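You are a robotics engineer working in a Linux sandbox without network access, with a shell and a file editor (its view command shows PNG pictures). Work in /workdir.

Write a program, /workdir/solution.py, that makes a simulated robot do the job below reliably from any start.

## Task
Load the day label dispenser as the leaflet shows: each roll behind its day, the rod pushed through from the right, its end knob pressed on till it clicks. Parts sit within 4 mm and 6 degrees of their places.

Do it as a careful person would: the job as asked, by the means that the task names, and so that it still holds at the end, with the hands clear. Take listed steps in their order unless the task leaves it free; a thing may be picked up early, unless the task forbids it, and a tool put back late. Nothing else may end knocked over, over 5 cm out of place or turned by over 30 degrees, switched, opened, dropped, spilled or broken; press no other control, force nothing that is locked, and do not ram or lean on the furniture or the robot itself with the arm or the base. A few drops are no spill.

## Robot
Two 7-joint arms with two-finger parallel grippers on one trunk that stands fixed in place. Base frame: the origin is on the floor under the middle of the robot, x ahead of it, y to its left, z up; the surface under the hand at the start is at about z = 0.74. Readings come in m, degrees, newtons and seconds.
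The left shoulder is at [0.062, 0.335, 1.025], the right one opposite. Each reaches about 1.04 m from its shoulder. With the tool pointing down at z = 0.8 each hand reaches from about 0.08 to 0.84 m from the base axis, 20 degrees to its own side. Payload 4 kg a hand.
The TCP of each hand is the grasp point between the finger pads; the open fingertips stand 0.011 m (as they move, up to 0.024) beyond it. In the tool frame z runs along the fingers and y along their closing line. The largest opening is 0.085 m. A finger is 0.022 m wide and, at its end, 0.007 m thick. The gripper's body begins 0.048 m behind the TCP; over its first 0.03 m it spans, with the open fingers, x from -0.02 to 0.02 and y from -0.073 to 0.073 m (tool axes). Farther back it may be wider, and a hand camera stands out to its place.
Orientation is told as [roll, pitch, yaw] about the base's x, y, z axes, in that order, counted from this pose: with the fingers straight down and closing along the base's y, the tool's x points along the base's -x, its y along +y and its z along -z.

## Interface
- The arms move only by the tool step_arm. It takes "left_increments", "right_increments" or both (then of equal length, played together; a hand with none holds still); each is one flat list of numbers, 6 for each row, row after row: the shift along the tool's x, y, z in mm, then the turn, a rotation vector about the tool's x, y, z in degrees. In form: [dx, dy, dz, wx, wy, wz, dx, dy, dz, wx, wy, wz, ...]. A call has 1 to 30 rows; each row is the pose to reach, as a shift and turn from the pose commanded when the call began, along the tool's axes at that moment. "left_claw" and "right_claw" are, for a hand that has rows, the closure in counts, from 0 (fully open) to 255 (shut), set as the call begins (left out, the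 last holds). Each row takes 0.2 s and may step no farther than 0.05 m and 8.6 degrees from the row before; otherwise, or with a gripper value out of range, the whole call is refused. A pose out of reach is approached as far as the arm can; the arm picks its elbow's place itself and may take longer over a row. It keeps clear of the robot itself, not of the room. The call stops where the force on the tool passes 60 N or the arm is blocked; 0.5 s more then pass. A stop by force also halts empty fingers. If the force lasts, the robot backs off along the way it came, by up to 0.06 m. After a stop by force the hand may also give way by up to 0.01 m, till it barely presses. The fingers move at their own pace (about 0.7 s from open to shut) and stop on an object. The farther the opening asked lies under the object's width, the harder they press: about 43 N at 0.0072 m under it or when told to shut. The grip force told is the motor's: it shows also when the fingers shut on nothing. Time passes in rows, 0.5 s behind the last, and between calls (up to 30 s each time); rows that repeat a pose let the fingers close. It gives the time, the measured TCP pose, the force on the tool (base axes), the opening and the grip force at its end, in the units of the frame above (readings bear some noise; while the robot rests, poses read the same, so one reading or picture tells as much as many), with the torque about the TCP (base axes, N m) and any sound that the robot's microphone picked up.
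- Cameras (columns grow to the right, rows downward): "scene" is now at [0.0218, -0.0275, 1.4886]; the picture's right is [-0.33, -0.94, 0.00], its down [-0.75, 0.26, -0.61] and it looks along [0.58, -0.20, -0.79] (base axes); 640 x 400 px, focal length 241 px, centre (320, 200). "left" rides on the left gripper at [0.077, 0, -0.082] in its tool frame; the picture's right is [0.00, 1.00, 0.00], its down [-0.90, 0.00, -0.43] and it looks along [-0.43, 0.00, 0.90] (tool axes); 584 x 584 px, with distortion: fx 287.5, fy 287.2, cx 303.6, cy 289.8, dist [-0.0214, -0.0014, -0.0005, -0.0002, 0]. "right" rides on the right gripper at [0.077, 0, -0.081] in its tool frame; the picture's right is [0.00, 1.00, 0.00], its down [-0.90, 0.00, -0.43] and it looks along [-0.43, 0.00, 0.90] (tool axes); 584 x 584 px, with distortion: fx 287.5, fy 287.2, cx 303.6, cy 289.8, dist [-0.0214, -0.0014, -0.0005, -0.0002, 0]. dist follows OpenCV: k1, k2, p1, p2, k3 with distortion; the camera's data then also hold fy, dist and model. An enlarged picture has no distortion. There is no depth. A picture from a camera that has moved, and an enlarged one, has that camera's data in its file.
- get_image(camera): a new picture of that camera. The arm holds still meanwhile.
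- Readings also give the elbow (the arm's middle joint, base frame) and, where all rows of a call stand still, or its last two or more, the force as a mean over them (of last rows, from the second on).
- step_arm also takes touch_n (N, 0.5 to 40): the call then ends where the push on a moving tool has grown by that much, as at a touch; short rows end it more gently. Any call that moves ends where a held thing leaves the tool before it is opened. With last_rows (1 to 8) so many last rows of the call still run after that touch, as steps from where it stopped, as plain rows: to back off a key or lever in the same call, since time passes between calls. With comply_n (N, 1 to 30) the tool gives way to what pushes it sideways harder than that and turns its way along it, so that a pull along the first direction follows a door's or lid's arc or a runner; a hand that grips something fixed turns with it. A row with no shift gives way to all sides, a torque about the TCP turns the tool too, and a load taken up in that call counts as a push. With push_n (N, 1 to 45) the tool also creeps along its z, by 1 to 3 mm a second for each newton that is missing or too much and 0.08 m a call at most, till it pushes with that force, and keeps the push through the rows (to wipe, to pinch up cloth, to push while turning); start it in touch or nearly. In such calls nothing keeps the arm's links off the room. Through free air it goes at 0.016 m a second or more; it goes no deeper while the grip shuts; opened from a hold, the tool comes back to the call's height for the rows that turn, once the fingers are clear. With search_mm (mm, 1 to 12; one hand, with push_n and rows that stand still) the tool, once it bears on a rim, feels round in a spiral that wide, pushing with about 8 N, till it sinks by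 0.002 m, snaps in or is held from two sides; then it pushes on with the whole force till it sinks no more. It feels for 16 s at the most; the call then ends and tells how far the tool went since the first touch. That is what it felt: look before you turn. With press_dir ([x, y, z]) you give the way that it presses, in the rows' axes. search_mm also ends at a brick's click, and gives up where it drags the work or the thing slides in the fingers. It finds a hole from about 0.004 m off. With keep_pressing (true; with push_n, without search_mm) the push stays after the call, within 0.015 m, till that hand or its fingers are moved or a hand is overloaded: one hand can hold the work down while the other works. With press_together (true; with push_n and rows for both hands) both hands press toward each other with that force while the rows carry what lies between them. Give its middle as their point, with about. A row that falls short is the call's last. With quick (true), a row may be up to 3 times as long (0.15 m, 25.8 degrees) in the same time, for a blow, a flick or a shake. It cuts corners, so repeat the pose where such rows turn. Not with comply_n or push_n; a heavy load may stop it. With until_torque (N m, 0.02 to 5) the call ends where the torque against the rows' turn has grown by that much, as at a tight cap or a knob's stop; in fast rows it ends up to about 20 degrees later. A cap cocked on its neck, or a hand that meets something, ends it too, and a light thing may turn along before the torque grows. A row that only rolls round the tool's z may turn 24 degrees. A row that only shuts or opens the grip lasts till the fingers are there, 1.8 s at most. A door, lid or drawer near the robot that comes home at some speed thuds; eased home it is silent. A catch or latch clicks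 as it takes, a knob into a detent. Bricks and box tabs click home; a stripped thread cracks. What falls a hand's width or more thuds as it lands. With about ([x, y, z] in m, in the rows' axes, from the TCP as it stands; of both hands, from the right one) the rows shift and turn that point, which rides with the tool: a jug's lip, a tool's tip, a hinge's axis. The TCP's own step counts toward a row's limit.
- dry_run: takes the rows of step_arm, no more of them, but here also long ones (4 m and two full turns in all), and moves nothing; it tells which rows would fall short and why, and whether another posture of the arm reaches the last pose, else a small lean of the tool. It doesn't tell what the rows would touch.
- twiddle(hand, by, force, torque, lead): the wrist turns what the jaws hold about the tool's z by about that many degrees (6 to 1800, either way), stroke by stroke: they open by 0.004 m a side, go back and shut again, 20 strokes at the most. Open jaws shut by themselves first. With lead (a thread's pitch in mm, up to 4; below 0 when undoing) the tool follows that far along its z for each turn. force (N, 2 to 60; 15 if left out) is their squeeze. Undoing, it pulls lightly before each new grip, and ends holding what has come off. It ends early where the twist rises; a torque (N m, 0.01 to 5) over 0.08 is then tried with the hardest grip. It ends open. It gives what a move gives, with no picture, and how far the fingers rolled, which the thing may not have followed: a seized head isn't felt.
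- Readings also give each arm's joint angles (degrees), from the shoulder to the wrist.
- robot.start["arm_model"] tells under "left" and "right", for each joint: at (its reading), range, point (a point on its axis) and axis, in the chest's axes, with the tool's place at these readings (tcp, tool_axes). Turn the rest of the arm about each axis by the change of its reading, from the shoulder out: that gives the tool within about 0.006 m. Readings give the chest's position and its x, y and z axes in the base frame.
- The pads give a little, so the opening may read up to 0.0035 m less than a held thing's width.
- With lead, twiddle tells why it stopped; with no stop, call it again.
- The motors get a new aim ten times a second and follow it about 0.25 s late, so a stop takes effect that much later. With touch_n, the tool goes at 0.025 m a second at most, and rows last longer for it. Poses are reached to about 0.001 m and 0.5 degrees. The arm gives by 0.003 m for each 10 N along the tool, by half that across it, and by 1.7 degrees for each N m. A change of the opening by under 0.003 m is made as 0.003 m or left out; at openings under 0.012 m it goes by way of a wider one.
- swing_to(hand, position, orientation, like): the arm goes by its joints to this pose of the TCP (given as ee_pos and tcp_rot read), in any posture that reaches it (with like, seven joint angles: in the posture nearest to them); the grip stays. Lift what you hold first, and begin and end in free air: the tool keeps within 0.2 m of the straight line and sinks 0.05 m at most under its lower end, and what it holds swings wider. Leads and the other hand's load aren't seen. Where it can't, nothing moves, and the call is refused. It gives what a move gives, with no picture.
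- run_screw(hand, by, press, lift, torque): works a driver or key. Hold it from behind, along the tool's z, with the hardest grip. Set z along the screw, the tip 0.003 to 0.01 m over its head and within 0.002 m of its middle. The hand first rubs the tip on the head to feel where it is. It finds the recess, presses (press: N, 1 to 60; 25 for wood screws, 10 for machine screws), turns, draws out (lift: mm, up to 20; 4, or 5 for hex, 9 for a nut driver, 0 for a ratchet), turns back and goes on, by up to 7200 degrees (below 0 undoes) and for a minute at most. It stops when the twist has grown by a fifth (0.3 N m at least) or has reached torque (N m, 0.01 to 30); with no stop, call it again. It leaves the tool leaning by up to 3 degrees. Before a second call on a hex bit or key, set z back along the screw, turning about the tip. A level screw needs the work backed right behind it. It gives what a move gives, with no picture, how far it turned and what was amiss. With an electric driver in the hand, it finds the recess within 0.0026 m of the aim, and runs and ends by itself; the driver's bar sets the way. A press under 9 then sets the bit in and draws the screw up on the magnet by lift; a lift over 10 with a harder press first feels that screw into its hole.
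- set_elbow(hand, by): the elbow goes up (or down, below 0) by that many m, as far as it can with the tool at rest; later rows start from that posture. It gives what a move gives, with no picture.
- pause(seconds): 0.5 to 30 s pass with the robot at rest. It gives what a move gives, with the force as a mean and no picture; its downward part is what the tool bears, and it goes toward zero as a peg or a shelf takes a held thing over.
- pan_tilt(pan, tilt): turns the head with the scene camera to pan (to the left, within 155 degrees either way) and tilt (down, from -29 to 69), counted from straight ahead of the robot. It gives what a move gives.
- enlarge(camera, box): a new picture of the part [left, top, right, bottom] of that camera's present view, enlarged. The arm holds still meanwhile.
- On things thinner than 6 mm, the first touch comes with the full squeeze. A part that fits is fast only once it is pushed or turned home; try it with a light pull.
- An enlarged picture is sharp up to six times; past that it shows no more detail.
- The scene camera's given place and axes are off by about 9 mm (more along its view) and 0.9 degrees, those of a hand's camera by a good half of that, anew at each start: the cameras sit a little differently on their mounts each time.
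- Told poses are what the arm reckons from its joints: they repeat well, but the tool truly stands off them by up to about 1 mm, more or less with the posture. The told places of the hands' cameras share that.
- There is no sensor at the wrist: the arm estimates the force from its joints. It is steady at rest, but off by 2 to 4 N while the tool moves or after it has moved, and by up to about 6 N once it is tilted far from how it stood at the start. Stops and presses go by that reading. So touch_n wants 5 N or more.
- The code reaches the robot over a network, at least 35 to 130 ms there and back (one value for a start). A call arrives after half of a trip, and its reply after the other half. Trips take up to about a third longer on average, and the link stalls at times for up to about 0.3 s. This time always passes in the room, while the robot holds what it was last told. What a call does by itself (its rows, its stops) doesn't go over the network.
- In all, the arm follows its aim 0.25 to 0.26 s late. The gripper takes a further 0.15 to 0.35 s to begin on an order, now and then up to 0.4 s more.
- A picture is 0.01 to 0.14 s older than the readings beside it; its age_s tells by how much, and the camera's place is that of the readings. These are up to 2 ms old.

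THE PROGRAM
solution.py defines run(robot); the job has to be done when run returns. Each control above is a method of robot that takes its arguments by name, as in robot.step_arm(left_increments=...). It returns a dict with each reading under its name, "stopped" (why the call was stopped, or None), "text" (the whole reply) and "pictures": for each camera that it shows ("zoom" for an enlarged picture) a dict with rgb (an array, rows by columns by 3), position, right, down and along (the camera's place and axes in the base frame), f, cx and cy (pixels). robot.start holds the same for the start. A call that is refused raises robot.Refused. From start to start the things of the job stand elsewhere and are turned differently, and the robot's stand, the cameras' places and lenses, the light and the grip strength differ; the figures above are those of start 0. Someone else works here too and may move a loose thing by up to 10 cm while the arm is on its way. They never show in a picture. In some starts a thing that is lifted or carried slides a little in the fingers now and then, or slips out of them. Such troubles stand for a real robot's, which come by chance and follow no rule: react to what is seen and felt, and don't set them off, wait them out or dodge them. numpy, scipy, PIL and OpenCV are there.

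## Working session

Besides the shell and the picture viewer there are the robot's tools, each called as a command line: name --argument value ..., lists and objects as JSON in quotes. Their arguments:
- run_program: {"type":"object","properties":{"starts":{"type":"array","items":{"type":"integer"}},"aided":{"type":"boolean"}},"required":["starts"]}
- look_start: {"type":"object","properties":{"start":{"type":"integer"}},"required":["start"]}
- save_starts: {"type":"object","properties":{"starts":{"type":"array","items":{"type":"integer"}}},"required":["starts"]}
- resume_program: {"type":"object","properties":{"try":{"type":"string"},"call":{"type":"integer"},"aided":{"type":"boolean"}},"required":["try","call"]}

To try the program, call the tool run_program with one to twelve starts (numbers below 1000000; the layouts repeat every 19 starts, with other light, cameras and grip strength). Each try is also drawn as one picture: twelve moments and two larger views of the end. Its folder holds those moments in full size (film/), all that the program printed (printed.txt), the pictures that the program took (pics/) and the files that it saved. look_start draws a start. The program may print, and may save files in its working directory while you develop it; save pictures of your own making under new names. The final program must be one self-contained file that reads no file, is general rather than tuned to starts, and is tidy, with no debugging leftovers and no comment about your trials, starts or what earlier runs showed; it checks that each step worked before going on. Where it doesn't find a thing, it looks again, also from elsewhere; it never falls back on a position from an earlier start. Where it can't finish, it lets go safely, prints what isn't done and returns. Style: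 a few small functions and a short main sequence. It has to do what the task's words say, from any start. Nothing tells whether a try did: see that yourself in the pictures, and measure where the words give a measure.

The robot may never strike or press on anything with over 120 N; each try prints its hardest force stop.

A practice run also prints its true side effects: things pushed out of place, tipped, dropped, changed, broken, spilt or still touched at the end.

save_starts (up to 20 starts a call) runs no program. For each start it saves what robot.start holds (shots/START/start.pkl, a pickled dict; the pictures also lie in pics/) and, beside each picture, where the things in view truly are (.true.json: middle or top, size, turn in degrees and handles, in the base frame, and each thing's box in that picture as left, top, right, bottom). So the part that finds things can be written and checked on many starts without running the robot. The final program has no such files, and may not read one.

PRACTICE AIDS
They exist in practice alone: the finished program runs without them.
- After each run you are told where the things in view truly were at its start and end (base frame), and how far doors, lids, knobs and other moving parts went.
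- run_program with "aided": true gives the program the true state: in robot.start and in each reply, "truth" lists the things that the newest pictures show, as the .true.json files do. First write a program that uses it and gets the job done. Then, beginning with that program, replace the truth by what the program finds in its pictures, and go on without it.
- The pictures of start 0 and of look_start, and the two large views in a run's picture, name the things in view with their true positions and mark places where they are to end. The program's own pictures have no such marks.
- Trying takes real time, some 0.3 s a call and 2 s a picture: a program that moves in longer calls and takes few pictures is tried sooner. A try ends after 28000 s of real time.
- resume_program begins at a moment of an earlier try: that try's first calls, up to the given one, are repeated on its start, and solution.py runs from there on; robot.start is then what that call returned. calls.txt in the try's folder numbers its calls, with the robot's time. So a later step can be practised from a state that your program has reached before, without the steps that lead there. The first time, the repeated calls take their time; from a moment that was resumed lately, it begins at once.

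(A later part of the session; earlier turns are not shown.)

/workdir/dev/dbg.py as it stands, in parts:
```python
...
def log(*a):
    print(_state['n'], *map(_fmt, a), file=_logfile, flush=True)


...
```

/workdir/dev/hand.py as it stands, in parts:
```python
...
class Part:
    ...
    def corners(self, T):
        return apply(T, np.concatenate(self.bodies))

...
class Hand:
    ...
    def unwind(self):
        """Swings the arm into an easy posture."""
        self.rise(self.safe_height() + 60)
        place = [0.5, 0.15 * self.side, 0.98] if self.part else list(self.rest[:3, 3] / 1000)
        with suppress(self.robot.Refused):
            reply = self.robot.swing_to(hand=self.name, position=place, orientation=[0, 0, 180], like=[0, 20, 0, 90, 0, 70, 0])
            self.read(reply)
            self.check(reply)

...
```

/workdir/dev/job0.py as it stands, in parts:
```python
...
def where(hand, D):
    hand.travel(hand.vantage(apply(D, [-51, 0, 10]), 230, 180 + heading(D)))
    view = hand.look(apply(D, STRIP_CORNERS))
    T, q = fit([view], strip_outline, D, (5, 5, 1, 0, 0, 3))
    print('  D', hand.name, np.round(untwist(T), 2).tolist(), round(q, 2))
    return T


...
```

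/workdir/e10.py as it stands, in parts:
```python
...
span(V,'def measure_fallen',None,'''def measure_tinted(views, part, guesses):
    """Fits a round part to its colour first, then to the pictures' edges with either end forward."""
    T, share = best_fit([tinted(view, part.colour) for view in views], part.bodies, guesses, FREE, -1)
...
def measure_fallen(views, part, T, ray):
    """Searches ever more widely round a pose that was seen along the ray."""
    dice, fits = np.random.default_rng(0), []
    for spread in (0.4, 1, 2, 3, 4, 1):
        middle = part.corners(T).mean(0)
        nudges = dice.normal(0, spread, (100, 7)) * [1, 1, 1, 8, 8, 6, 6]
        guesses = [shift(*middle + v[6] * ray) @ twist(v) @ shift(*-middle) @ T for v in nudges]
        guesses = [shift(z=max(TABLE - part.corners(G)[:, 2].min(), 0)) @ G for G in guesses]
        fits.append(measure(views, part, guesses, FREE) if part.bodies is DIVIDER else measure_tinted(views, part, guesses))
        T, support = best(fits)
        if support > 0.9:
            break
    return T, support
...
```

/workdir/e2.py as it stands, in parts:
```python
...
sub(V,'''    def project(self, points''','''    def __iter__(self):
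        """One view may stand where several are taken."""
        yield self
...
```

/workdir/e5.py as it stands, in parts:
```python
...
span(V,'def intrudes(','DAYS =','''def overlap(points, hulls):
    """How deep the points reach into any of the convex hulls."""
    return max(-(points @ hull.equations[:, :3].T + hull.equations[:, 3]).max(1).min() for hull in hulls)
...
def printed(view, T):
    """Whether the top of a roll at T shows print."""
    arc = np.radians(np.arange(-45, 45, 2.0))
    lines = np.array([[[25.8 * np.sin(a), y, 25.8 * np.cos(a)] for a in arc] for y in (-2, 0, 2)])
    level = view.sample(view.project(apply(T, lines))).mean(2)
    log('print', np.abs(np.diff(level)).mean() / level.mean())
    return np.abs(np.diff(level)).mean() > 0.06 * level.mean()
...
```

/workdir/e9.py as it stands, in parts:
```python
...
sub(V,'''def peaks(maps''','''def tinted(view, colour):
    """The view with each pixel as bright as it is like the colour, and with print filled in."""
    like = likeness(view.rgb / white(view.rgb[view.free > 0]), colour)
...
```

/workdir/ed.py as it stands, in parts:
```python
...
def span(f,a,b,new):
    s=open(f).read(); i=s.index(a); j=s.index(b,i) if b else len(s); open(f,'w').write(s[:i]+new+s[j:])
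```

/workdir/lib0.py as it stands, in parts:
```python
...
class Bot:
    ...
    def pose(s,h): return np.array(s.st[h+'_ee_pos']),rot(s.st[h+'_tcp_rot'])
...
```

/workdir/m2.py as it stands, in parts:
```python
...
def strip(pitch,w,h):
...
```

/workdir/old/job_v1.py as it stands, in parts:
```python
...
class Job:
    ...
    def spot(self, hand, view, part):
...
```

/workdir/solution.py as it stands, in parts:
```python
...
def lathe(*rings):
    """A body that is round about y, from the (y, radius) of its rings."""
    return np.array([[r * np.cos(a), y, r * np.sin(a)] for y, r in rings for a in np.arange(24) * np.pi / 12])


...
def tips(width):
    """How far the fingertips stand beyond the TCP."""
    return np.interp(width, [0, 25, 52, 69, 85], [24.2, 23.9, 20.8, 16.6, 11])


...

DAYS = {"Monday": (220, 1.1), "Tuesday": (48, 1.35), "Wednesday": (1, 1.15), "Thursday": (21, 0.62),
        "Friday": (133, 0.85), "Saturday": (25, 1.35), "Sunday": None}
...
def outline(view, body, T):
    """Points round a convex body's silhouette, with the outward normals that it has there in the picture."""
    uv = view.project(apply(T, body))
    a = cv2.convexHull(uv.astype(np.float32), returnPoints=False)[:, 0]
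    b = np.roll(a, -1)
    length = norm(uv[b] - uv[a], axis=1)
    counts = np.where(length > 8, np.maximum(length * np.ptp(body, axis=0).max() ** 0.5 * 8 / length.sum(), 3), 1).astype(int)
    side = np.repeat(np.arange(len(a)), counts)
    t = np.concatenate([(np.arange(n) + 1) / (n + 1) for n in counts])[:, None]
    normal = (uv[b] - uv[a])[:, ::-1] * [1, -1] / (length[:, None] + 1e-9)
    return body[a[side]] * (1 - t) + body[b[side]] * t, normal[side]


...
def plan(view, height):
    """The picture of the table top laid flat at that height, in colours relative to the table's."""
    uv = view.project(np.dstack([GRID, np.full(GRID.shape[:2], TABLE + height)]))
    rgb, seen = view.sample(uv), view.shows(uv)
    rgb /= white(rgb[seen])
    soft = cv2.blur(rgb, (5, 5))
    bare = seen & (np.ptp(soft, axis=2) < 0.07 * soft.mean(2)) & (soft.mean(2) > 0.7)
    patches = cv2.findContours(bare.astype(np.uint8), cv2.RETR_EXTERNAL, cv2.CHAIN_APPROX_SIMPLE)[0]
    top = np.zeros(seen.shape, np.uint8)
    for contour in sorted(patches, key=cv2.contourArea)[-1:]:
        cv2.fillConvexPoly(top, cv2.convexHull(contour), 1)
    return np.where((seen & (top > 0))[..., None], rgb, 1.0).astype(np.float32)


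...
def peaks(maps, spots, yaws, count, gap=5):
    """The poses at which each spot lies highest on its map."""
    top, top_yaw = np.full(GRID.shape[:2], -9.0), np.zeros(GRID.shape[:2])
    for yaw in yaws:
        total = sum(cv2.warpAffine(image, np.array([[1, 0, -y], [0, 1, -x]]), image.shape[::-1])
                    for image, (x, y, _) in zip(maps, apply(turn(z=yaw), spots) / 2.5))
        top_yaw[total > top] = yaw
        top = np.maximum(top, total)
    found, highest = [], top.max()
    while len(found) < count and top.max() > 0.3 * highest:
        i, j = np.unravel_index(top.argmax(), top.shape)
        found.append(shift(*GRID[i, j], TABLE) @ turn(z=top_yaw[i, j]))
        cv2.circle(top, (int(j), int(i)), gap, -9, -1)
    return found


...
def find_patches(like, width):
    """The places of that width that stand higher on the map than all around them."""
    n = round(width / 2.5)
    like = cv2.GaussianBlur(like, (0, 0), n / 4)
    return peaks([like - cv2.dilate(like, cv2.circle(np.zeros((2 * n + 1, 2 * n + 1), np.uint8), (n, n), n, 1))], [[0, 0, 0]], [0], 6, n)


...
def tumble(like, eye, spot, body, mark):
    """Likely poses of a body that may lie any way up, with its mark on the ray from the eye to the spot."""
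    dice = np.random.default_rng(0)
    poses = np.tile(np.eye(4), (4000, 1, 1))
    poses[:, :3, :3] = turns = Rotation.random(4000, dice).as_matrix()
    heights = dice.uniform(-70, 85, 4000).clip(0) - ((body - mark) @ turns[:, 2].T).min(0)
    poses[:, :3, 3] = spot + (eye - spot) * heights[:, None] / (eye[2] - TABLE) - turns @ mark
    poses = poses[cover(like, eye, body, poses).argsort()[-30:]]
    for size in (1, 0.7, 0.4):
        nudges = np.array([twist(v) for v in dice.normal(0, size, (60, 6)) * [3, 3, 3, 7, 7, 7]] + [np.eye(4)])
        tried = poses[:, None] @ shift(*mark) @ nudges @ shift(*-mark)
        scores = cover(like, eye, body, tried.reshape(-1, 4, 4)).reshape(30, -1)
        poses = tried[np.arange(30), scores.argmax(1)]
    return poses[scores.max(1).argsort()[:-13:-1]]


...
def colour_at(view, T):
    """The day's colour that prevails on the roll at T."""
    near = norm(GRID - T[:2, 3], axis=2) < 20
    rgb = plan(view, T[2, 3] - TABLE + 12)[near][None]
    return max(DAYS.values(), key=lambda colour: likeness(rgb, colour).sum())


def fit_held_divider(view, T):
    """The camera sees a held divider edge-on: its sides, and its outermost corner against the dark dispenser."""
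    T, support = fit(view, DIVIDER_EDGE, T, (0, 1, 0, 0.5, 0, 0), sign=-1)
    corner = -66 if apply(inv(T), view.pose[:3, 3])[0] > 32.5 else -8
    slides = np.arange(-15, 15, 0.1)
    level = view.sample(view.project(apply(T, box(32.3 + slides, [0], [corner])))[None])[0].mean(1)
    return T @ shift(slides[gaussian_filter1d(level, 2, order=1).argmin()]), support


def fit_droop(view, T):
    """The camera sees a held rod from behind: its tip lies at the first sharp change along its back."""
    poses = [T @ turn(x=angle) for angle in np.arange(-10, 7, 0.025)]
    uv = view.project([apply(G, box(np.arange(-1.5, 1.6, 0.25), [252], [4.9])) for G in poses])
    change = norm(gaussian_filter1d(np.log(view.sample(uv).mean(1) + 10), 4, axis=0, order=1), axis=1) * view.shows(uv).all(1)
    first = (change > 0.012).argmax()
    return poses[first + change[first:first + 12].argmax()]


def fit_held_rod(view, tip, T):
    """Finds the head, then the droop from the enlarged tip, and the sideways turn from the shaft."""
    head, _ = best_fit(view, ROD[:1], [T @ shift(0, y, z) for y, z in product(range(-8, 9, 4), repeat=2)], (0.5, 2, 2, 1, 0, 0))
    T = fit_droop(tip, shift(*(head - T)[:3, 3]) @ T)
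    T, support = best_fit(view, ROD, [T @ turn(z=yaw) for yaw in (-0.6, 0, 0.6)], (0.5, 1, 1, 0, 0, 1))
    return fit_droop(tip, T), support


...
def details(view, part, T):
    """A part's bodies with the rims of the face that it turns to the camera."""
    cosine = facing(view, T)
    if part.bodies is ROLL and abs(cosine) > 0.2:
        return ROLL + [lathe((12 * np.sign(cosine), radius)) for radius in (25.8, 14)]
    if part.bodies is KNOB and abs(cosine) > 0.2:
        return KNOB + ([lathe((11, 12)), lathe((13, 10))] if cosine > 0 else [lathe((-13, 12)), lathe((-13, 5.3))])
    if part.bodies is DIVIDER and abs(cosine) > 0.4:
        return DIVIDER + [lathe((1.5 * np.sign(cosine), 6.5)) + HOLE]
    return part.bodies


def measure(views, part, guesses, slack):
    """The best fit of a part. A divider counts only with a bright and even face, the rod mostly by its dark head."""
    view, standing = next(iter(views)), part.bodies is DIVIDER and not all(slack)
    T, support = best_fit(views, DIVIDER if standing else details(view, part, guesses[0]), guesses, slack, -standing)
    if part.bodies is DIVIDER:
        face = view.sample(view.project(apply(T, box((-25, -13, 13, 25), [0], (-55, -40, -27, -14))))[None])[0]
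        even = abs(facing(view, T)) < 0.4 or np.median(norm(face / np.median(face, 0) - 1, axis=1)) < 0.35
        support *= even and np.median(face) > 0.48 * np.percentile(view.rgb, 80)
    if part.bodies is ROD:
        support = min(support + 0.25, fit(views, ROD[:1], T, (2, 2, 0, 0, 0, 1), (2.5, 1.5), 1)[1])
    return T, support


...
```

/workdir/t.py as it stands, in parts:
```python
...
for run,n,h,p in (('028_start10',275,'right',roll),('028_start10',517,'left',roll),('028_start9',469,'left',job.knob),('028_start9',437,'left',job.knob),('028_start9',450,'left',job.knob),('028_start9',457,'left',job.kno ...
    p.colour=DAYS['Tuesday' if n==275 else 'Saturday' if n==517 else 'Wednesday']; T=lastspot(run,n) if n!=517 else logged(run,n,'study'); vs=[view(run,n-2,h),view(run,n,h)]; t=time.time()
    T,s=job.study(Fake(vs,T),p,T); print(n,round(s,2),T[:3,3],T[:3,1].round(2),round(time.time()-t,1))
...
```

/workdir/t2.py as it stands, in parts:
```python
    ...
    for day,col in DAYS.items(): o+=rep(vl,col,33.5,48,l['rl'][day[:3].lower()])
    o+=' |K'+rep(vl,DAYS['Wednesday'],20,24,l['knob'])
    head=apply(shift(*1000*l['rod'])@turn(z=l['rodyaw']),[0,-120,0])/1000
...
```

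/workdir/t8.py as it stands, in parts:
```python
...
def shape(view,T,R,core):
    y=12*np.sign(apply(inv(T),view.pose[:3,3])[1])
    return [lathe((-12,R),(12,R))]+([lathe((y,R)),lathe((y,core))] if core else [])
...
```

```bash
cd /workdir; cp -r dev dev_old; grep -l Traceback runs/0[2-4]*/printed.txt | head; cat dev/t2.py; cat ed.py | head -30
cat > dev/core.py <<'EOF'
"""Loads the day label dispenser: dividers, rolls, rod, end knob.

Lengths are in mm, angles in degrees, poses are 4 x 4 matrices. The dispenser's frame lies on the table under the middle
of the rod, with x away from the day strip and y toward Monday. Every round part has its axis along its own y.
A fit is a pose with its support, the share of the thing's outline that lies on edges in the pictures.
"""
from contextlib import suppress
from copy import copy
from dataclasses import dataclass, replace
from itertools import product

import cv2
import numpy as np
from numpy.linalg import inv, norm
from scipy.ndimage import gaussian_filter1d, map_coordinates
from scipy.optimize import least_squares
from scipy.spatial import ConvexHull
from scipy.spatial.transform import Rotation

TABLE = 740.0
DOWN = np.diag([-1.0, 1.0, -1.0, 1.0])


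class Unfinished(Exception):
    """The job can't go on."""


class Slipped(Exception):
    """A part has left the fingers."""


# ---------------------------------------------------------------- poses

def shift(x=0.0, y=0.0, z=0.0):
    T = np.eye(4)
    T[:3, 3] = x, y, z
    return T


def turn(x=0.0, y=0.0, z=0.0):
    T = np.eye(4)
    T[:3, :3] = Rotation.from_rotvec([x, y, z], degrees=True).as_matrix()
    return T


def twist(v):
    return shift(*v[:3]) @ turn(*v[3:6])


def untwist(T):
    return np.r_[T[:3, 3], Rotation.from_matrix(T[:3, :3]).as_rotvec(degrees=True)]


def apply(T, points):
    return np.asarray(points, float) @ T[:3, :3].T + T[:3, 3]


def heading(T):
    return np.degrees(np.arctan2(-T[0, 1], T[1, 1]))


def apart(A, B):
    return norm(A[:3, 3] - B[:3, 3])


def unit(v):
    return v / norm(v)


def between(a, b):
    return np.degrees(np.arccos(np.clip(unit(a) @ unit(b), -1, 1)))


def forward(T):
    return T if abs(heading(T)) < 90 else T @ turn(z=180)


def on_table(T):
    return shift(*T[:2, 3], TABLE) @ turn(z=heading(T))


def upright(T):
    """T rolled about its y till its z is uppermost."""
    return T @ turn(y=np.degrees(np.arctan2(T[2, 0], T[2, 2])))
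EOF
cat > dev/vis.py <<'EOF'


# ---------------------------------------------------------------- shapes, as lists of convex bodies

def box(xs, ys, zs):
    return np.array(list(product(xs, ys, zs)), float)


def lathe(*rings):
    """A body that is round about y, from the (y, radius) of its rings."""
    return np.array([[r * np.cos(a), y, r * np.sin(a)] for y, r in rings for a in np.arange(24) * np.pi / 12])


def bay(i):
    """The y of a day's bay, counted from Monday."""
    return (3 - i) * 31.0


def tips(width):
    """How far the fingertips stand beyond the TCP."""
    return np.interp(width, [0, 25, 52, 69, 85], [24.2, 23.9, 20.8, 16.6, 11])


def gripper(width):
    """The fingers and their body in the tool's frame."""
    tip, y = tips(width), width / 2
    joint = box((-15, 15), (y + 1, y + 20), [tip - 40])
    side = [np.r_[joint, box((-12, 12), (y - 1, y + 9), [tip + 1])], np.r_[joint, box((-21, 21), (12, 76), [-75])]]
    return side + [body * [1, -1, 1] for body in side] + [box((-38, 38), (-45, 45), (-78, -68))]


def filled(bodies):
    """Points all over and inside the bodies."""
    return np.concatenate([(body[:, None] * t + body * (1 - t)).reshape(-1, 3) for body in bodies for t in (0.25, 0.5)])


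def overlap(points, hulls):
    """How deep the points reach into any of the convex hulls."""
    return max(-(points @ hull.equations[:, :3].T + hull.equations[:, 3]).max(1).min() for hull in hulls)


CAMERA = [box((50, 100), (-24, 24), (-110, -70))]
TABLE_TOP = [box((0, 1500), (-1000, 1000), (TABLE - 100, TABLE - 2))]

# The dispenser
STRIP = [box((-60.6, -41.4), (bay(i) - 13.9, bay(i) + 13.9), [10.4]) for i in range(7)]
STRIP_CORNERS = box((-63, -39), (-112, 112), [10.4])
TUB = [box((-38, 38), (-113, 113), (10, 33))]
BUSH = [lathe((0, 12))]
WALLS = [box((28, 37), (-113, 113), (0, 31.5)), box((-37, 37), (107, 113), (0, 56))]
CASE = [box((-65, 44), (-113, 113), (0, 10))] + [body * [side, side, 1] for side in (-1, 1) for body in WALLS]
ENVELOPE = [box((-67, 46), (-115, 115), (0, 12)), box((-39, 39), (-115, 115), (0, 60))]
MARKINGS = [box((-63, -37), (-112, 112), [10.4]), box([-37], (-112, 112), (10, 31))]
MARKINGS += [lathe((y - 3, 14), (y + 3, 14)) + [0, 0, 38] for y in (-110, 110)]

# The parts
DIVIDER = [np.r_[box((-32.5, 32.5), (-1.5, 1.5), (-66, -8)), box((-13, 13), (-1.5, 1.5), [10])]]
DIVIDER_EDGE = [np.r_[box([32.5], (-1.5, 1.5), (-66, -8)), box([19], (-1.5, 1.5), [4.5])]]
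DIVIDER_HOLE = np.array([0, 0, -38.0])
DIVIDER_LEANS = [shift(z=-66) @ turn(x=angle) @ shift(z=66) for angle in (0, -6, 6)]
ROLL = [lathe((-12, 25.8), (12, 25.8))]
ROD = [lathe((-13, 9.5), (-11, 11.5), (13, 11.5)), lathe((13, 5), (252, 5), (253, 4))]
KNOB = [lathe((-13, 12), (11, 12), (13, 10))]

# Their rests, each in the frame of the part on it
STAND = [box((-38, 38), (-22, 22), (-74, -67)), box((-33, 33), (-7, 7), (-74, -52))]
RACK = [box((-33, 33), (-32, 32), (-33.5, -19))]
ROD_REST = [box((-22, 22), (20, 227), (-27, -23))] + [box((-14, 14), (y - 6, y + 6), (-27, 0)) for y in (40, 207)]
KNOB_REST = [box((-16, 16), (-20, 20), (-20, -10))]


# ---------------------------------------------------------------- fitting shapes to pictures

# How far a fit may stray from its guess along and about x, y and z
LEVEL, FREE = (6, 6, 0.5, 0, 0, 8), (8, 8, 8, 12, 12, 12)


class View:
    """A picture with its camera's pose and a mask of the pixels that count."""

    def __init__(self, picture, mount=np.eye(4)):
        self.told = shift(*1000 * picture["position"])
        axes = np.stack([picture["right"], picture["down"], picture["along"]], 1)
        self.told[:3, :3] = Rotation.from_matrix(axes).as_matrix()
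        self.pose = self.told @ mount
        self.f = np.array([picture["f"], picture.get("fy", picture["f"])])
        self.centre = np.array([picture["cx"], picture["cy"]]) - 0.5
        self.dist = np.array(picture.get("dist", np.zeros(5)), float)
        self.rgb = picture["rgb"].astype(np.float32)
        self.size = np.array(self.rgb.shape[1::-1])
        self.free = np.ones(self.rgb.shape[:2], np.uint8)

    def __iter__(self):
        """One view may stand where several are taken."""
        yield self

    def project(self, points, pose=None):
        q = apply(inv(self.pose if pose is None else pose), points)
        x, y = np.moveaxis(np.clip(q[..., :2] / np.maximum(q[..., 2:], 1.0), -2.5, 2.5), -1, 0)
        k1, k2, p1, p2, _ = self.dist
        r = x * x + y * y
        s = 1 + r * (k1 + r * k2)
        bent = [x * s + 2 * p1 * x * y + p2 * (r + 2 * x * x), y * s + p1 * (r + 2 * y * y) + 2 * p2 * x * y]
        return self.centre + self.f * np.stack(bent, -1)

    def without(self, bodies, T=np.eye(4)):
        """This view with all that lies behind the bodies left out."""
        view = copy(self)
        view.free = self.free.copy()
        for body in bodies:
            cv2.fillConvexPoly(view.free, cv2.convexHull(self.project(apply(T, body)).round().astype(np.int32)), 0)
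        return view

    def shows(self, uv):
        rows = uv.reshape(len(uv), -1, 2).astype(np.float32)
        return cv2.remap(self.free, rows, None, cv2.INTER_NEAREST).reshape(uv.shape[:-1]) > 0

    def sample(self, uv):
        return cv2.remap(self.rgb, uv.astype(np.float32), None, cv2.INTER_LINEAR, borderMode=cv2.BORDER_REPLICATE)

    def colours(self, points):
        return self.sample(self.project(points)[None])[0]

    def facing(self, T):
        """The cosine of the angle between the y of T and the way to the camera."""
        return unit(apply(inv(T), self.pose[:3, 3]))[1]


def outline(view, body, T):
    """Points round a convex body's silhouette, with the outward normals that it has there in the picture."""
    uv = view.project(apply(T, body))
    a = cv2.convexHull(uv.astype(np.float32), returnPoints=False)[:, 0]
    b = np.roll(a, -1)
    length = norm(uv[b] - uv[a], axis=1)
    density = np.ptp(body, axis=0).max() ** 0.5 * 8 / length.sum()
    counts = np.where(length > 8, np.maximum(length * density, 3), 1).astype(int)
    side = np.repeat(np.arange(len(a)), counts)
    t = np.concatenate([(np.arange(n) + 1) / (n + 1) for n in counts])[:, None]
    normal = (uv[b] - uv[a])[:, ::-1] * [1, -1] / (length[:, None] + 1e-9)
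    return body[a[side]] * (1 - t) + body[b[side]] * t, normal[side]


def nearest_edges(view, uv, normal, span, sign):
    """Along each normal the nearest strong edge within the span, and its merit."""
    steps = np.arange(-np.ceil(span.max()) - 3, np.ceil(span.max()) + 3.1, 0.5)
    line = uv[:, None] + steps[:, None] * normal[:, None]
    profile = sum(view.sample(line + k * normal[:, None, ::-1] * [1, -1]) for k in (-1.5, 0, 1.5)) / 3
    slope = 2 * gaussian_filter1d(profile, 1.6, axis=1, order=1) / (profile.mean((1, 2), keepdims=True) + 20)
    strength = (slope * sign).max(2) if sign else norm(slope, axis=2)
    crest = (strength >= np.roll(strength, 1, 1)) & (strength > np.roll(strength, -1, 1))
    away = np.abs(steps) / span[:, None]
    merit = (crest & (away <= 1)) * np.clip(strength - 0.015, 0, 0.25) ** 0.5 * np.exp(-away ** 2)
    k = merit.argmax(1).clip(1, len(steps) - 2)
    a, b, c = (strength[np.arange(len(k)), k + d] for d in (-1, 0, 1))
    offset = steps[k] + 0.25 * np.clip((a - c) / (a - 2 * b + c - 1e-9), -2, 2)
    return uv + offset[:, None] * normal, merit.max(1)


def match(view, bodies, T, reach, sign):
    """Pairs the bodies' outline with edges within reach; sign is 1 for dark bodies, -1 for bright ones, 0 for any."""
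    points, normal = (np.concatenate(part) for part in zip(*(outline(view, body, T) for body in bodies)))
    uv = view.project(apply(T, points))
    seen = view.shows(uv)
    points, uv, normal = points[seen], uv[seen], normal[seen]
    scale = view.f[0] / np.maximum(apply(inv(view.pose) @ T, points)[:, 2], 20)
    edges, merit = nearest_edges(view, uv, normal, np.maximum(reach * scale, 1.5), sign) if seen.any() else (uv, scale)
    return points, edges, normal, scale, merit


def fit(views, bodies, T, slack, reaches=(4, 2.5, 1.5, 1), sign=0):
    """Moves the bodies from T till their outline lies on the pictures' edges."""
    slack = np.r_[slack, 0.3]
    free, start, v = np.flatnonzero(slack), T, np.zeros(7)

    def misses(view, points, edges, normal, scale, merit):
        pixels = ((view.project(apply(start @ twist(v), points)) - edges) * normal).sum(1) + v[6]
        return np.where(merit > 0, pixels / np.maximum(scale, 1.5), 99)

    def cost(values):
        v[free] = values
        e = np.concatenate([misses(*pairs) for pairs in matches]) / (0.25 * reach)
        return np.r_[np.sign(e) * np.sqrt(np.log1p(e * e)), values / slack[free]]

    for reach in reaches:
        matches = [(view, *match(view, bodies, T, reach, sign)) for view in views]
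        v[free] = least_squares(cost, v[free], method="lm", xtol=1e-3, ftol=1e-5).x
        T = start @ twist(v)
    miss = np.concatenate([misses(*pairs) for pairs in matches])
    return T, (np.abs(miss) < 0.5).sum() / max(len(miss), 25)


def best(fits):
    return max(fits, key=lambda found: found[1], default=(None, 0))


def contrast(views, bodies, T, reach, sign):
    merit = np.concatenate([match(view, bodies, T, reach, sign)[4] for view in views])
    return merit.sum() / max(len(merit), 25)


def promising(views, bodies, guesses, sign):
    return sorted(guesses, key=lambda T: -contrast(views, bodies, T, 3, sign))[:3]


def best_fit(views, bodies, guesses, slack, sign=0):
    fits = (fit(views, bodies, T, slack, sign=sign) for T in promising(views, bodies, guesses, sign))
    return max(fits, key=lambda found: found[1] + contrast(views, bodies, found[0], 1, sign))


# ---------------------------------------------------------------- searching the table top

# Hue and brightness of each day's colour; None is black
DAYS = {"Monday": (220, 1.1), "Tuesday": (48, 1.35), "Wednesday": (1, 1.15), "Thursday": (21, 0.62),
        "Friday": (133, 0.85), "Saturday": (25, 1.35), "Sunday": None}
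CELL = 2.5
GRID = np.stack(np.meshgrid(np.arange(200, 1000, CELL), np.arange(-720, 720, CELL), indexing="ij"), -1)


def white(pixels):
    grey = pixels.mean(1)
    return np.median(pixels[grey >= np.median(grey)], 0)


def plan(view, height):
    """The picture of the table top laid flat at that height, in colours relative to the table's."""
    uv = view.project(np.dstack([GRID, np.full(GRID.shape[:2], TABLE + height)]))
    rgb, seen = view.sample(uv), view.shows(uv)
    rgb /= white(rgb[seen])
    soft = cv2.blur(rgb, (5, 5))
    bare = seen & (np.ptp(soft, axis=2) < 0.07 * soft.mean(2)) & (soft.mean(2) > 0.7)
    patches = cv2.findContours(bare.astype(np.uint8), cv2.RETR_EXTERNAL, cv2.CHAIN_APPROX_SIMPLE)[0]
    top = np.zeros(seen.shape, np.uint8)
    for contour in sorted(patches, key=cv2.contourArea)[-1:]:
        cv2.fillConvexPoly(top, cv2.convexHull(contour), 1)
    return np.where((seen & (top > 0))[..., None], rgb, 1.0).astype(np.float32)


def likeness(rgb, colour):
    """How much each pixel has the colour."""
    hue, sat, val = np.moveaxis(cv2.cvtColor(rgb, cv2.COLOR_RGB2HSV), -1, 0)
    if colour is None:
        return np.clip((0.55 - val) / 0.2, 0, 1) * np.clip((0.4 - sat) / 0.15, 0, 1)
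    off = ((hue - colour[0] + 180) % 360 - 180) / 14, np.log((val + 0.01) / colour[1]) / 0.55
    return np.exp(-off[0] ** 2 - off[1] ** 2) * np.clip((sat - 0.25) / 0.2, 0, 1)


def colour_at(view, T):
    """The day's colour that prevails on the roll at T."""
    near = norm(GRID - T[:2, 3], axis=2) < 20
    rgb = plan(view, T[2, 3] - TABLE + 12)[near][None]
    return max(DAYS.values(), key=lambda colour: likeness(rgb, colour).sum())


def peaks(maps, spots, yaws, count, gap=5):
    """The poses at which each spot lies highest on its map."""
    top, top_yaw = np.full(GRID.shape[:2], -9.0), np.zeros(GRID.shape[:2])
    for yaw in yaws:
        total = sum(cv2.warpAffine(image, np.array([[1, 0, -y], [0, 1, -x]]), image.shape[::-1])
                    for image, (x, y, _) in zip(maps, apply(turn(z=yaw), spots) / CELL))
        top_yaw[total > top] = yaw
        top = np.maximum(top, total)
    found, highest = [], top.max()
    while len(found) < count and top.max() > 0.3 * highest:
        i, j = np.unravel_index(top.argmax(), top.shape)
        found.append(shift(*GRID[i, j], TABLE) @ turn(z=top_yaw[i, j]))
        cv2.circle(top, (int(j), int(i)), gap, -9, -1)
    return found


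def find_patches(like, width):
    """The places of that width that stand higher on the map than all around them."""
    n = round(width / CELL)
    like = cv2.GaussianBlur(like, (0, 0), n / 4)
    ring = cv2.circle(np.zeros((2 * n + 1, 2 * n + 1), np.uint8), (n, n), n, 1)
    return peaks([like - cv2.dilate(like, ring)], [[0, 0, 0]], [0], 6, n)


def fit_strip(view, T, slack=(5, 5, 1, 0, 0, 3)):
    view = view.without(TUB, T)
    guesses = [T @ shift(x, y) for x in range(-9, 10, 3) for y in (-4, 0, 4)]
    return best(fit(view, STRIP, G, slack, (5, 3, 2, 1), 1) for G in promising(view, STRIP, guesses, 1))


def find_dispenser(view):
    """Finds the dispenser by the row of colours on its day strip."""
    rgb = plan(view, 10)
    maps = [cv2.blur(likeness(rgb, colour), (11, 11)) for colour in DAYS.values()]
    strips = peaks(maps, [[0, bay(i), 0] for i in range(7)], range(0, 360, 3), 4)
    return best(fit_strip(view, T @ shift(51), (10, 10, 5, 1, 1, 5)) for T in strips)


def find_stand(view):
    """Finds the dividers' stand as a long dark bar."""
    dark = likeness(plan(view, 8), None)
    bar = cv2.blur(dark, (25, 25)) - cv2.blur(dark, (51, 51))
    return peaks([bar] * 7, [[0, y, 0] for y in range(-105, 106, 35)], range(-90, 90, 3), 1)


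def cover(like, eye, body, poses):
    """For each pose, how much higher the map lies just inside the body's shadow on the table than just outside."""
    rays = body @ poses[:, :3, :3].transpose(0, 2, 1) + poses[:, None, :3, 3] - eye
    cast = (eye[:2] + rays[..., :2] * (TABLE - eye[2]) / rays[..., 2:] - GRID[0, 0]) / CELL
    rim = np.take_along_axis(cast, (cast @ lathe((0, 1)).T[::2]).argmax(1)[..., None], 1)
    side = np.roll(rim, -1, 1) - rim
    length = norm(side, axis=2) + 1e-6
    out = 1.5 * side[..., ::-1] * [1, -1] / length[..., None]
    step = sum(-sign * map_coordinates(like, (rim + t * side + sign * out).T, order=1).T
               for t in (0.17, 0.5, 0.83) for sign in (-1, 1))
    return (step * length).sum(1) / (length.sum(1) + 20)


def tumble(like, eye, spot, body, mark):
    """Likely poses of a body that may lie any way up, with its mark on the ray from the eye to the spot."""
    dice = np.random.default_rng(0)
    poses = np.tile(np.eye(4), (4000, 1, 1))
    poses[:, :3, :3] = turns = Rotation.random(4000, dice).as_matrix()
    heights = dice.uniform(-70, 85, 4000).clip(0) - ((body - mark) @ turns[:, 2].T).min(0)
    poses[:, :3, 3] = spot + (eye - spot) * heights[:, None] / (eye[2] - TABLE) - turns @ mark
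    poses = poses[cover(like, eye, body, poses).argsort()[-30:]]
    for size in (1, 0.7, 0.4):
        nudges = np.array([twist(v) for v in dice.normal(0, size, (60, 6)) * [3, 3, 3, 7, 7, 7]] + [np.eye(4)])
        tried = poses[:, None] @ shift(*mark) @ nudges @ shift(*-mark)
        scores = cover(like, eye, body, tried.reshape(-1, 4, 4)).reshape(30, -1)
        poses = tried[np.arange(30), scores.argmax(1)]
    return poses[scores.max(1).argsort()[:-13:-1]]


def find_strays(view, part):
    """Yields likely poses for each place that looks like the part; a divider shows by the dark hole in its face."""
    rgb, eye = plan(view, 0), view.pose[:3, 3]
    if part.bodies is DIVIDER:
        for T in find_patches(-rgb.min(2), 15):
            face = np.median(rgb[np.abs(norm(GRID - T[:2, 3], axis=2) - 15) < 2], 0)
            yield tumble(np.exp(-(norm(rgb / face - 1, axis=2) / 0.25) ** 2), eye, T[:3, 3], DIVIDER[0], DIVIDER_HOLE)
    else:
        like = likeness(rgb, part.colour)
        for T in find_patches(like, 1.1 * part.width):
            yield tumble(like, eye, T[:3, 3], part.bodies[0], np.zeros(3))


# ---------------------------------------------------------------- measuring the parts

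def details(view, part, T):
    """A part's bodies with the rims of the face that it turns to the camera."""
    cosine = view.facing(T)
    if part.bodies is ROLL and abs(cosine) > 0.2:
        return ROLL + [lathe((12 * np.sign(cosine), radius)) for radius in (25.8, 14)]
    if part.bodies is KNOB and abs(cosine) > 0.2:
        return KNOB + ([lathe((11, 12)), lathe((13, 10))] if cosine > 0 else [lathe((-13, 12)), lathe((-13, 5.3))])
    if part.bodies is DIVIDER and abs(cosine) > 0.4:
        return DIVIDER + [lathe((1.5 * np.sign(cosine), 6.5)) + DIVIDER_HOLE]
    return part.bodies


def measure(views, part, guesses, slack):
    """The best fit of a part. A divider counts only with a bright and even face, the rod mostly by its dark head."""
    view, standing = next(iter(views)), part.bodies is DIVIDER and not all(slack)
    T, support = best_fit(views, DIVIDER if standing else details(view, part, guesses[0]), guesses, slack, -standing)
    if part.bodies is DIVIDER:
        face = view.colours(apply(T, box((-25, -13, 13, 25), [0], (-55, -40, -27, -14))))
        even = abs(view.facing(T)) < 0.4 or np.median(norm(face / np.median(face, 0) - 1, axis=1)) < 0.35
        support *= even and np.median(face) > 0.48 * np.percentile(view.rgb, 80)
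    if part.bodies is ROD:
        support = min(support + 0.25, fit(views, ROD[:1], T, (2, 2, 0, 0, 0, 1), (2.5, 1.5), 1)[1])
    return T, support


def tinted(view, colour):
    """The view with each pixel as bright as it is like the colour, and with print filled in."""
    like = likeness(view.rgb / white(view.rgb[view.free > 0]), colour)
    view = copy(view)
    view.rgb = np.dstack([200 * cv2.morphologyEx(np.minimum(like, 0.4), cv2.MORPH_CLOSE, np.ones((15, 15)))] * 3)
    return view


def measure_tinted(views, part, guesses):
    """Fits a round part to its colour first, then to the pictures' edges with either end forward."""
    T, share = best_fit([tinted(view, part.colour) for view in views], part.bodies, guesses, FREE, -1)
    ends = T, T @ turn(z=180)
    T, support = best(fit(views, details(views[0], part, G), G, (1, 1, 1, 3, 3, 3), (1.5, 1)) for G in ends)
    return T, (share + support) / 2


def measure_fallen(views, part, T, ray):
    """Searches ever more widely round a pose that was seen along the ray."""
    dice, fits = np.random.default_rng(0), []
    angles = [3, 3, 0.5] if part.bodies is ROD else [8, 8, 6]
    for spread in (0.4, 1, 2, 3, 4, 1):
        middle = part.corners(T).mean(0)
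        nudges = dice.normal(0, spread, (100, 7)) * [1, 1, 1, *angles, 6]
        guesses = [shift(*middle + v[6] * ray) @ twist(v) @ shift(*-middle) @ T for v in nudges]
        guesses = [shift(z=max(TABLE - part.corners(G)[:, 2].min(), 0)) @ G for G in guesses]
        fits.append(measure_tinted(views, part, guesses) if part.squat else measure(views, part, guesses, FREE))
        T, support = best(fits)
        if support > 0.9:
            break
    return T, support


def fit_held_divider(view, T):
    """The camera sees a held divider edge-on: its sides, and its outermost corner against the dark dispenser."""
    T, support = fit(view, DIVIDER_EDGE, T, (0, 1, 0, 0.5, 0, 0), sign=-1)
    corner = -66 if apply(inv(T), view.pose[:3, 3])[0] > 32.5 else -8
    slides = np.arange(-15, 15, 0.1)
    level = view.colours(apply(T, box(32.3 + slides, [0], [corner]))).mean(1)
    return T @ shift(slides[gaussian_filter1d(level, 2, order=1).argmin()]), support


def fit_droop(view, T):
    """The camera sees a held rod from behind: its tip lies at the first sharp change along its back."""
    poses = [T @ turn(x=angle) for angle in np.arange(-10, 7, 0.025)]
    uv = view.project([apply(G, box(np.arange(-1.5, 1.6, 0.25), [252], [4.9])) for G in poses])
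    level = np.log(view.sample(uv).mean(1) + 10)
    change = norm(gaussian_filter1d(level, 4, axis=0, order=1), axis=1) * view.shows(uv).all(1)
    first = (change > 0.012).argmax()
    return poses[first + change[first:first + 12].argmax()]


def fit_held_rod(view, tip, T):
    """Finds the head, then the droop from the enlarged tip, and the sideways turn from the shaft."""
    guesses = [T @ shift(0, y, z) for y, z in product(range(-8, 9, 4), repeat=2)]
    head, _ = best_fit(view, ROD[:1], guesses, (0.5, 2, 2, 1, 0, 0))
    T = fit_droop(tip, shift(*(head - T)[:3, 3]) @ T)
    T, support = best_fit(view, ROD, [T @ turn(z=yaw) for yaw in (-0.6, 0, 0.6)], (0.5, 1, 1, 0, 0, 1))
    return fit_droop(tip, T), support


def printed(view, T):
    """Whether the top of a roll at T shows print."""
    arc = np.radians(np.arange(-45, 45, 2.0))
    lines = np.array([[[25.8 * np.sin(a), y, 25.8 * np.cos(a)] for a in arc] for y in (-2, 0, 2)])
    rgb = view.sample(view.project(apply(T, lines)))
    steps = np.abs(rgb[:, 2:] - rgb[:, :-2]).max(2)
    log('print', np.percentile(steps, 92) / rgb.mean())
    return np.percentile(steps, 92) > 0.5 * rgb.mean()
EOF
awk 'length>120{print FILENAME": "FNR": "length}' dev/core.py dev/vis.py
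```

```text
runs/022_start124/printed.txt
runs/022_start125/printed.txt
runs/022_start126/printed.txt
runs/022_start127/printed.txt
runs/022_start128/printed.txt
runs/022_start7/printed.txt


def run(robot):
    import glob, re
    clock = robot.start['clock']
    for name, call in RESUMES:
        t = [float(l.split()[1]) for l in open(f'/workdir/runs/{name}/calls.txt') if l.split()[0] == str(call)][0]
        if abs(t - clock) < 1.5:
            break
    files = [f for f in sorted(glob.glob(f'/workdir/runs/{name}/state*.pkl')) if int(f[-7:-4]) <= call]
    job = _restore(_Spy(robot), files[-1])
    log('resumed', name, files[-1])
    job.waiting[0].lose()
    try:
        for parts, step in ((job.dividers, job.load), (job.rolls, job.load), ([job.rod], job.thread), ([job.knob], job.cap)):
            parts = [p for p in parts if p in job.waiting[:1]]
            job.mount_all(parts, step)
            if parts:
                break
    except Unfinished as reason:
        print('Stopped', reason)
        job.let_go()
    for hand in job.hands:
        hand.park()
RESUMES = [('037_start200', 378), ('037_start206', 470), ('037_start203', 417)]
J='/workdir/dev/job.py'; H='/workdir/dev/hand.py'; V='/workdir/dev/vis.py'; C='/workdir/dev/core.py'; G='/workdir/dev/dbg.py'
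def sub(f,a,b):
    s=open(f).read(); assert s.count(a)==1,(f,s.count(a),a); open(f,'w').write(s.replace(a,b))
def span(f,a,b,new):
    s=open(f).read(); i=s.index(a); j=s.index(b,i) if b else len(s); open(f,'w').write(s[:i]+new+s[j:])
```

```bash
cd /workdir; wc -l dev/*.py dev_old/*.py; tail -5 dev/vis.py; diff -q dev dev_old; tail -4 runs/022_start124/printed.txt
```

```text
    84 dev/core.py
    93 dev/dbg.py
    41 dev/drop.py
   286 dev/hand.py
   601 dev/job.py
   150 dev/job0.py
    23 dev/t.py
    25 dev/t2.py
   435 dev/vis.py
    84 dev_old/core.py
    93 dev_old/dbg.py
    41 dev_old/drop.py
   286 dev_old/hand.py
   601 dev_old/job.py
   150 dev_old/job0.py
    23 dev_old/t.py
    25 dev_old/t2.py
   402 dev_old/vis.py
  3443 total
    lines = np.array([[[25.8 * np.sin(a), y, 25.8 * np.cos(a)] for a in arc] for y in (-2, 0, 2)])
    rgb = view.sample(view.project(apply(T, lines)))
    steps = np.abs(rgb[:, 2:] - rgb[:, :-2]).max(2)
    log('print', np.percentile(steps, 92) / rgb.mean())
    return np.percentile(steps, 92) > 0.5 * rgb.mean()
Files dev/core.py and dev_old/core.py differ
Files dev/vis.py and dev_old/vis.py differ
  File "solution.py", line 1217, in _keep
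    waiting=[job.parts.index(p) for p in job.waiting], home=(job.home.T, job.home.H) if hasattr(job, 'home') else None)
                                                             ^^^^^^^^^^
AttributeError: 'NoneType' object has no attribute 'T'
```

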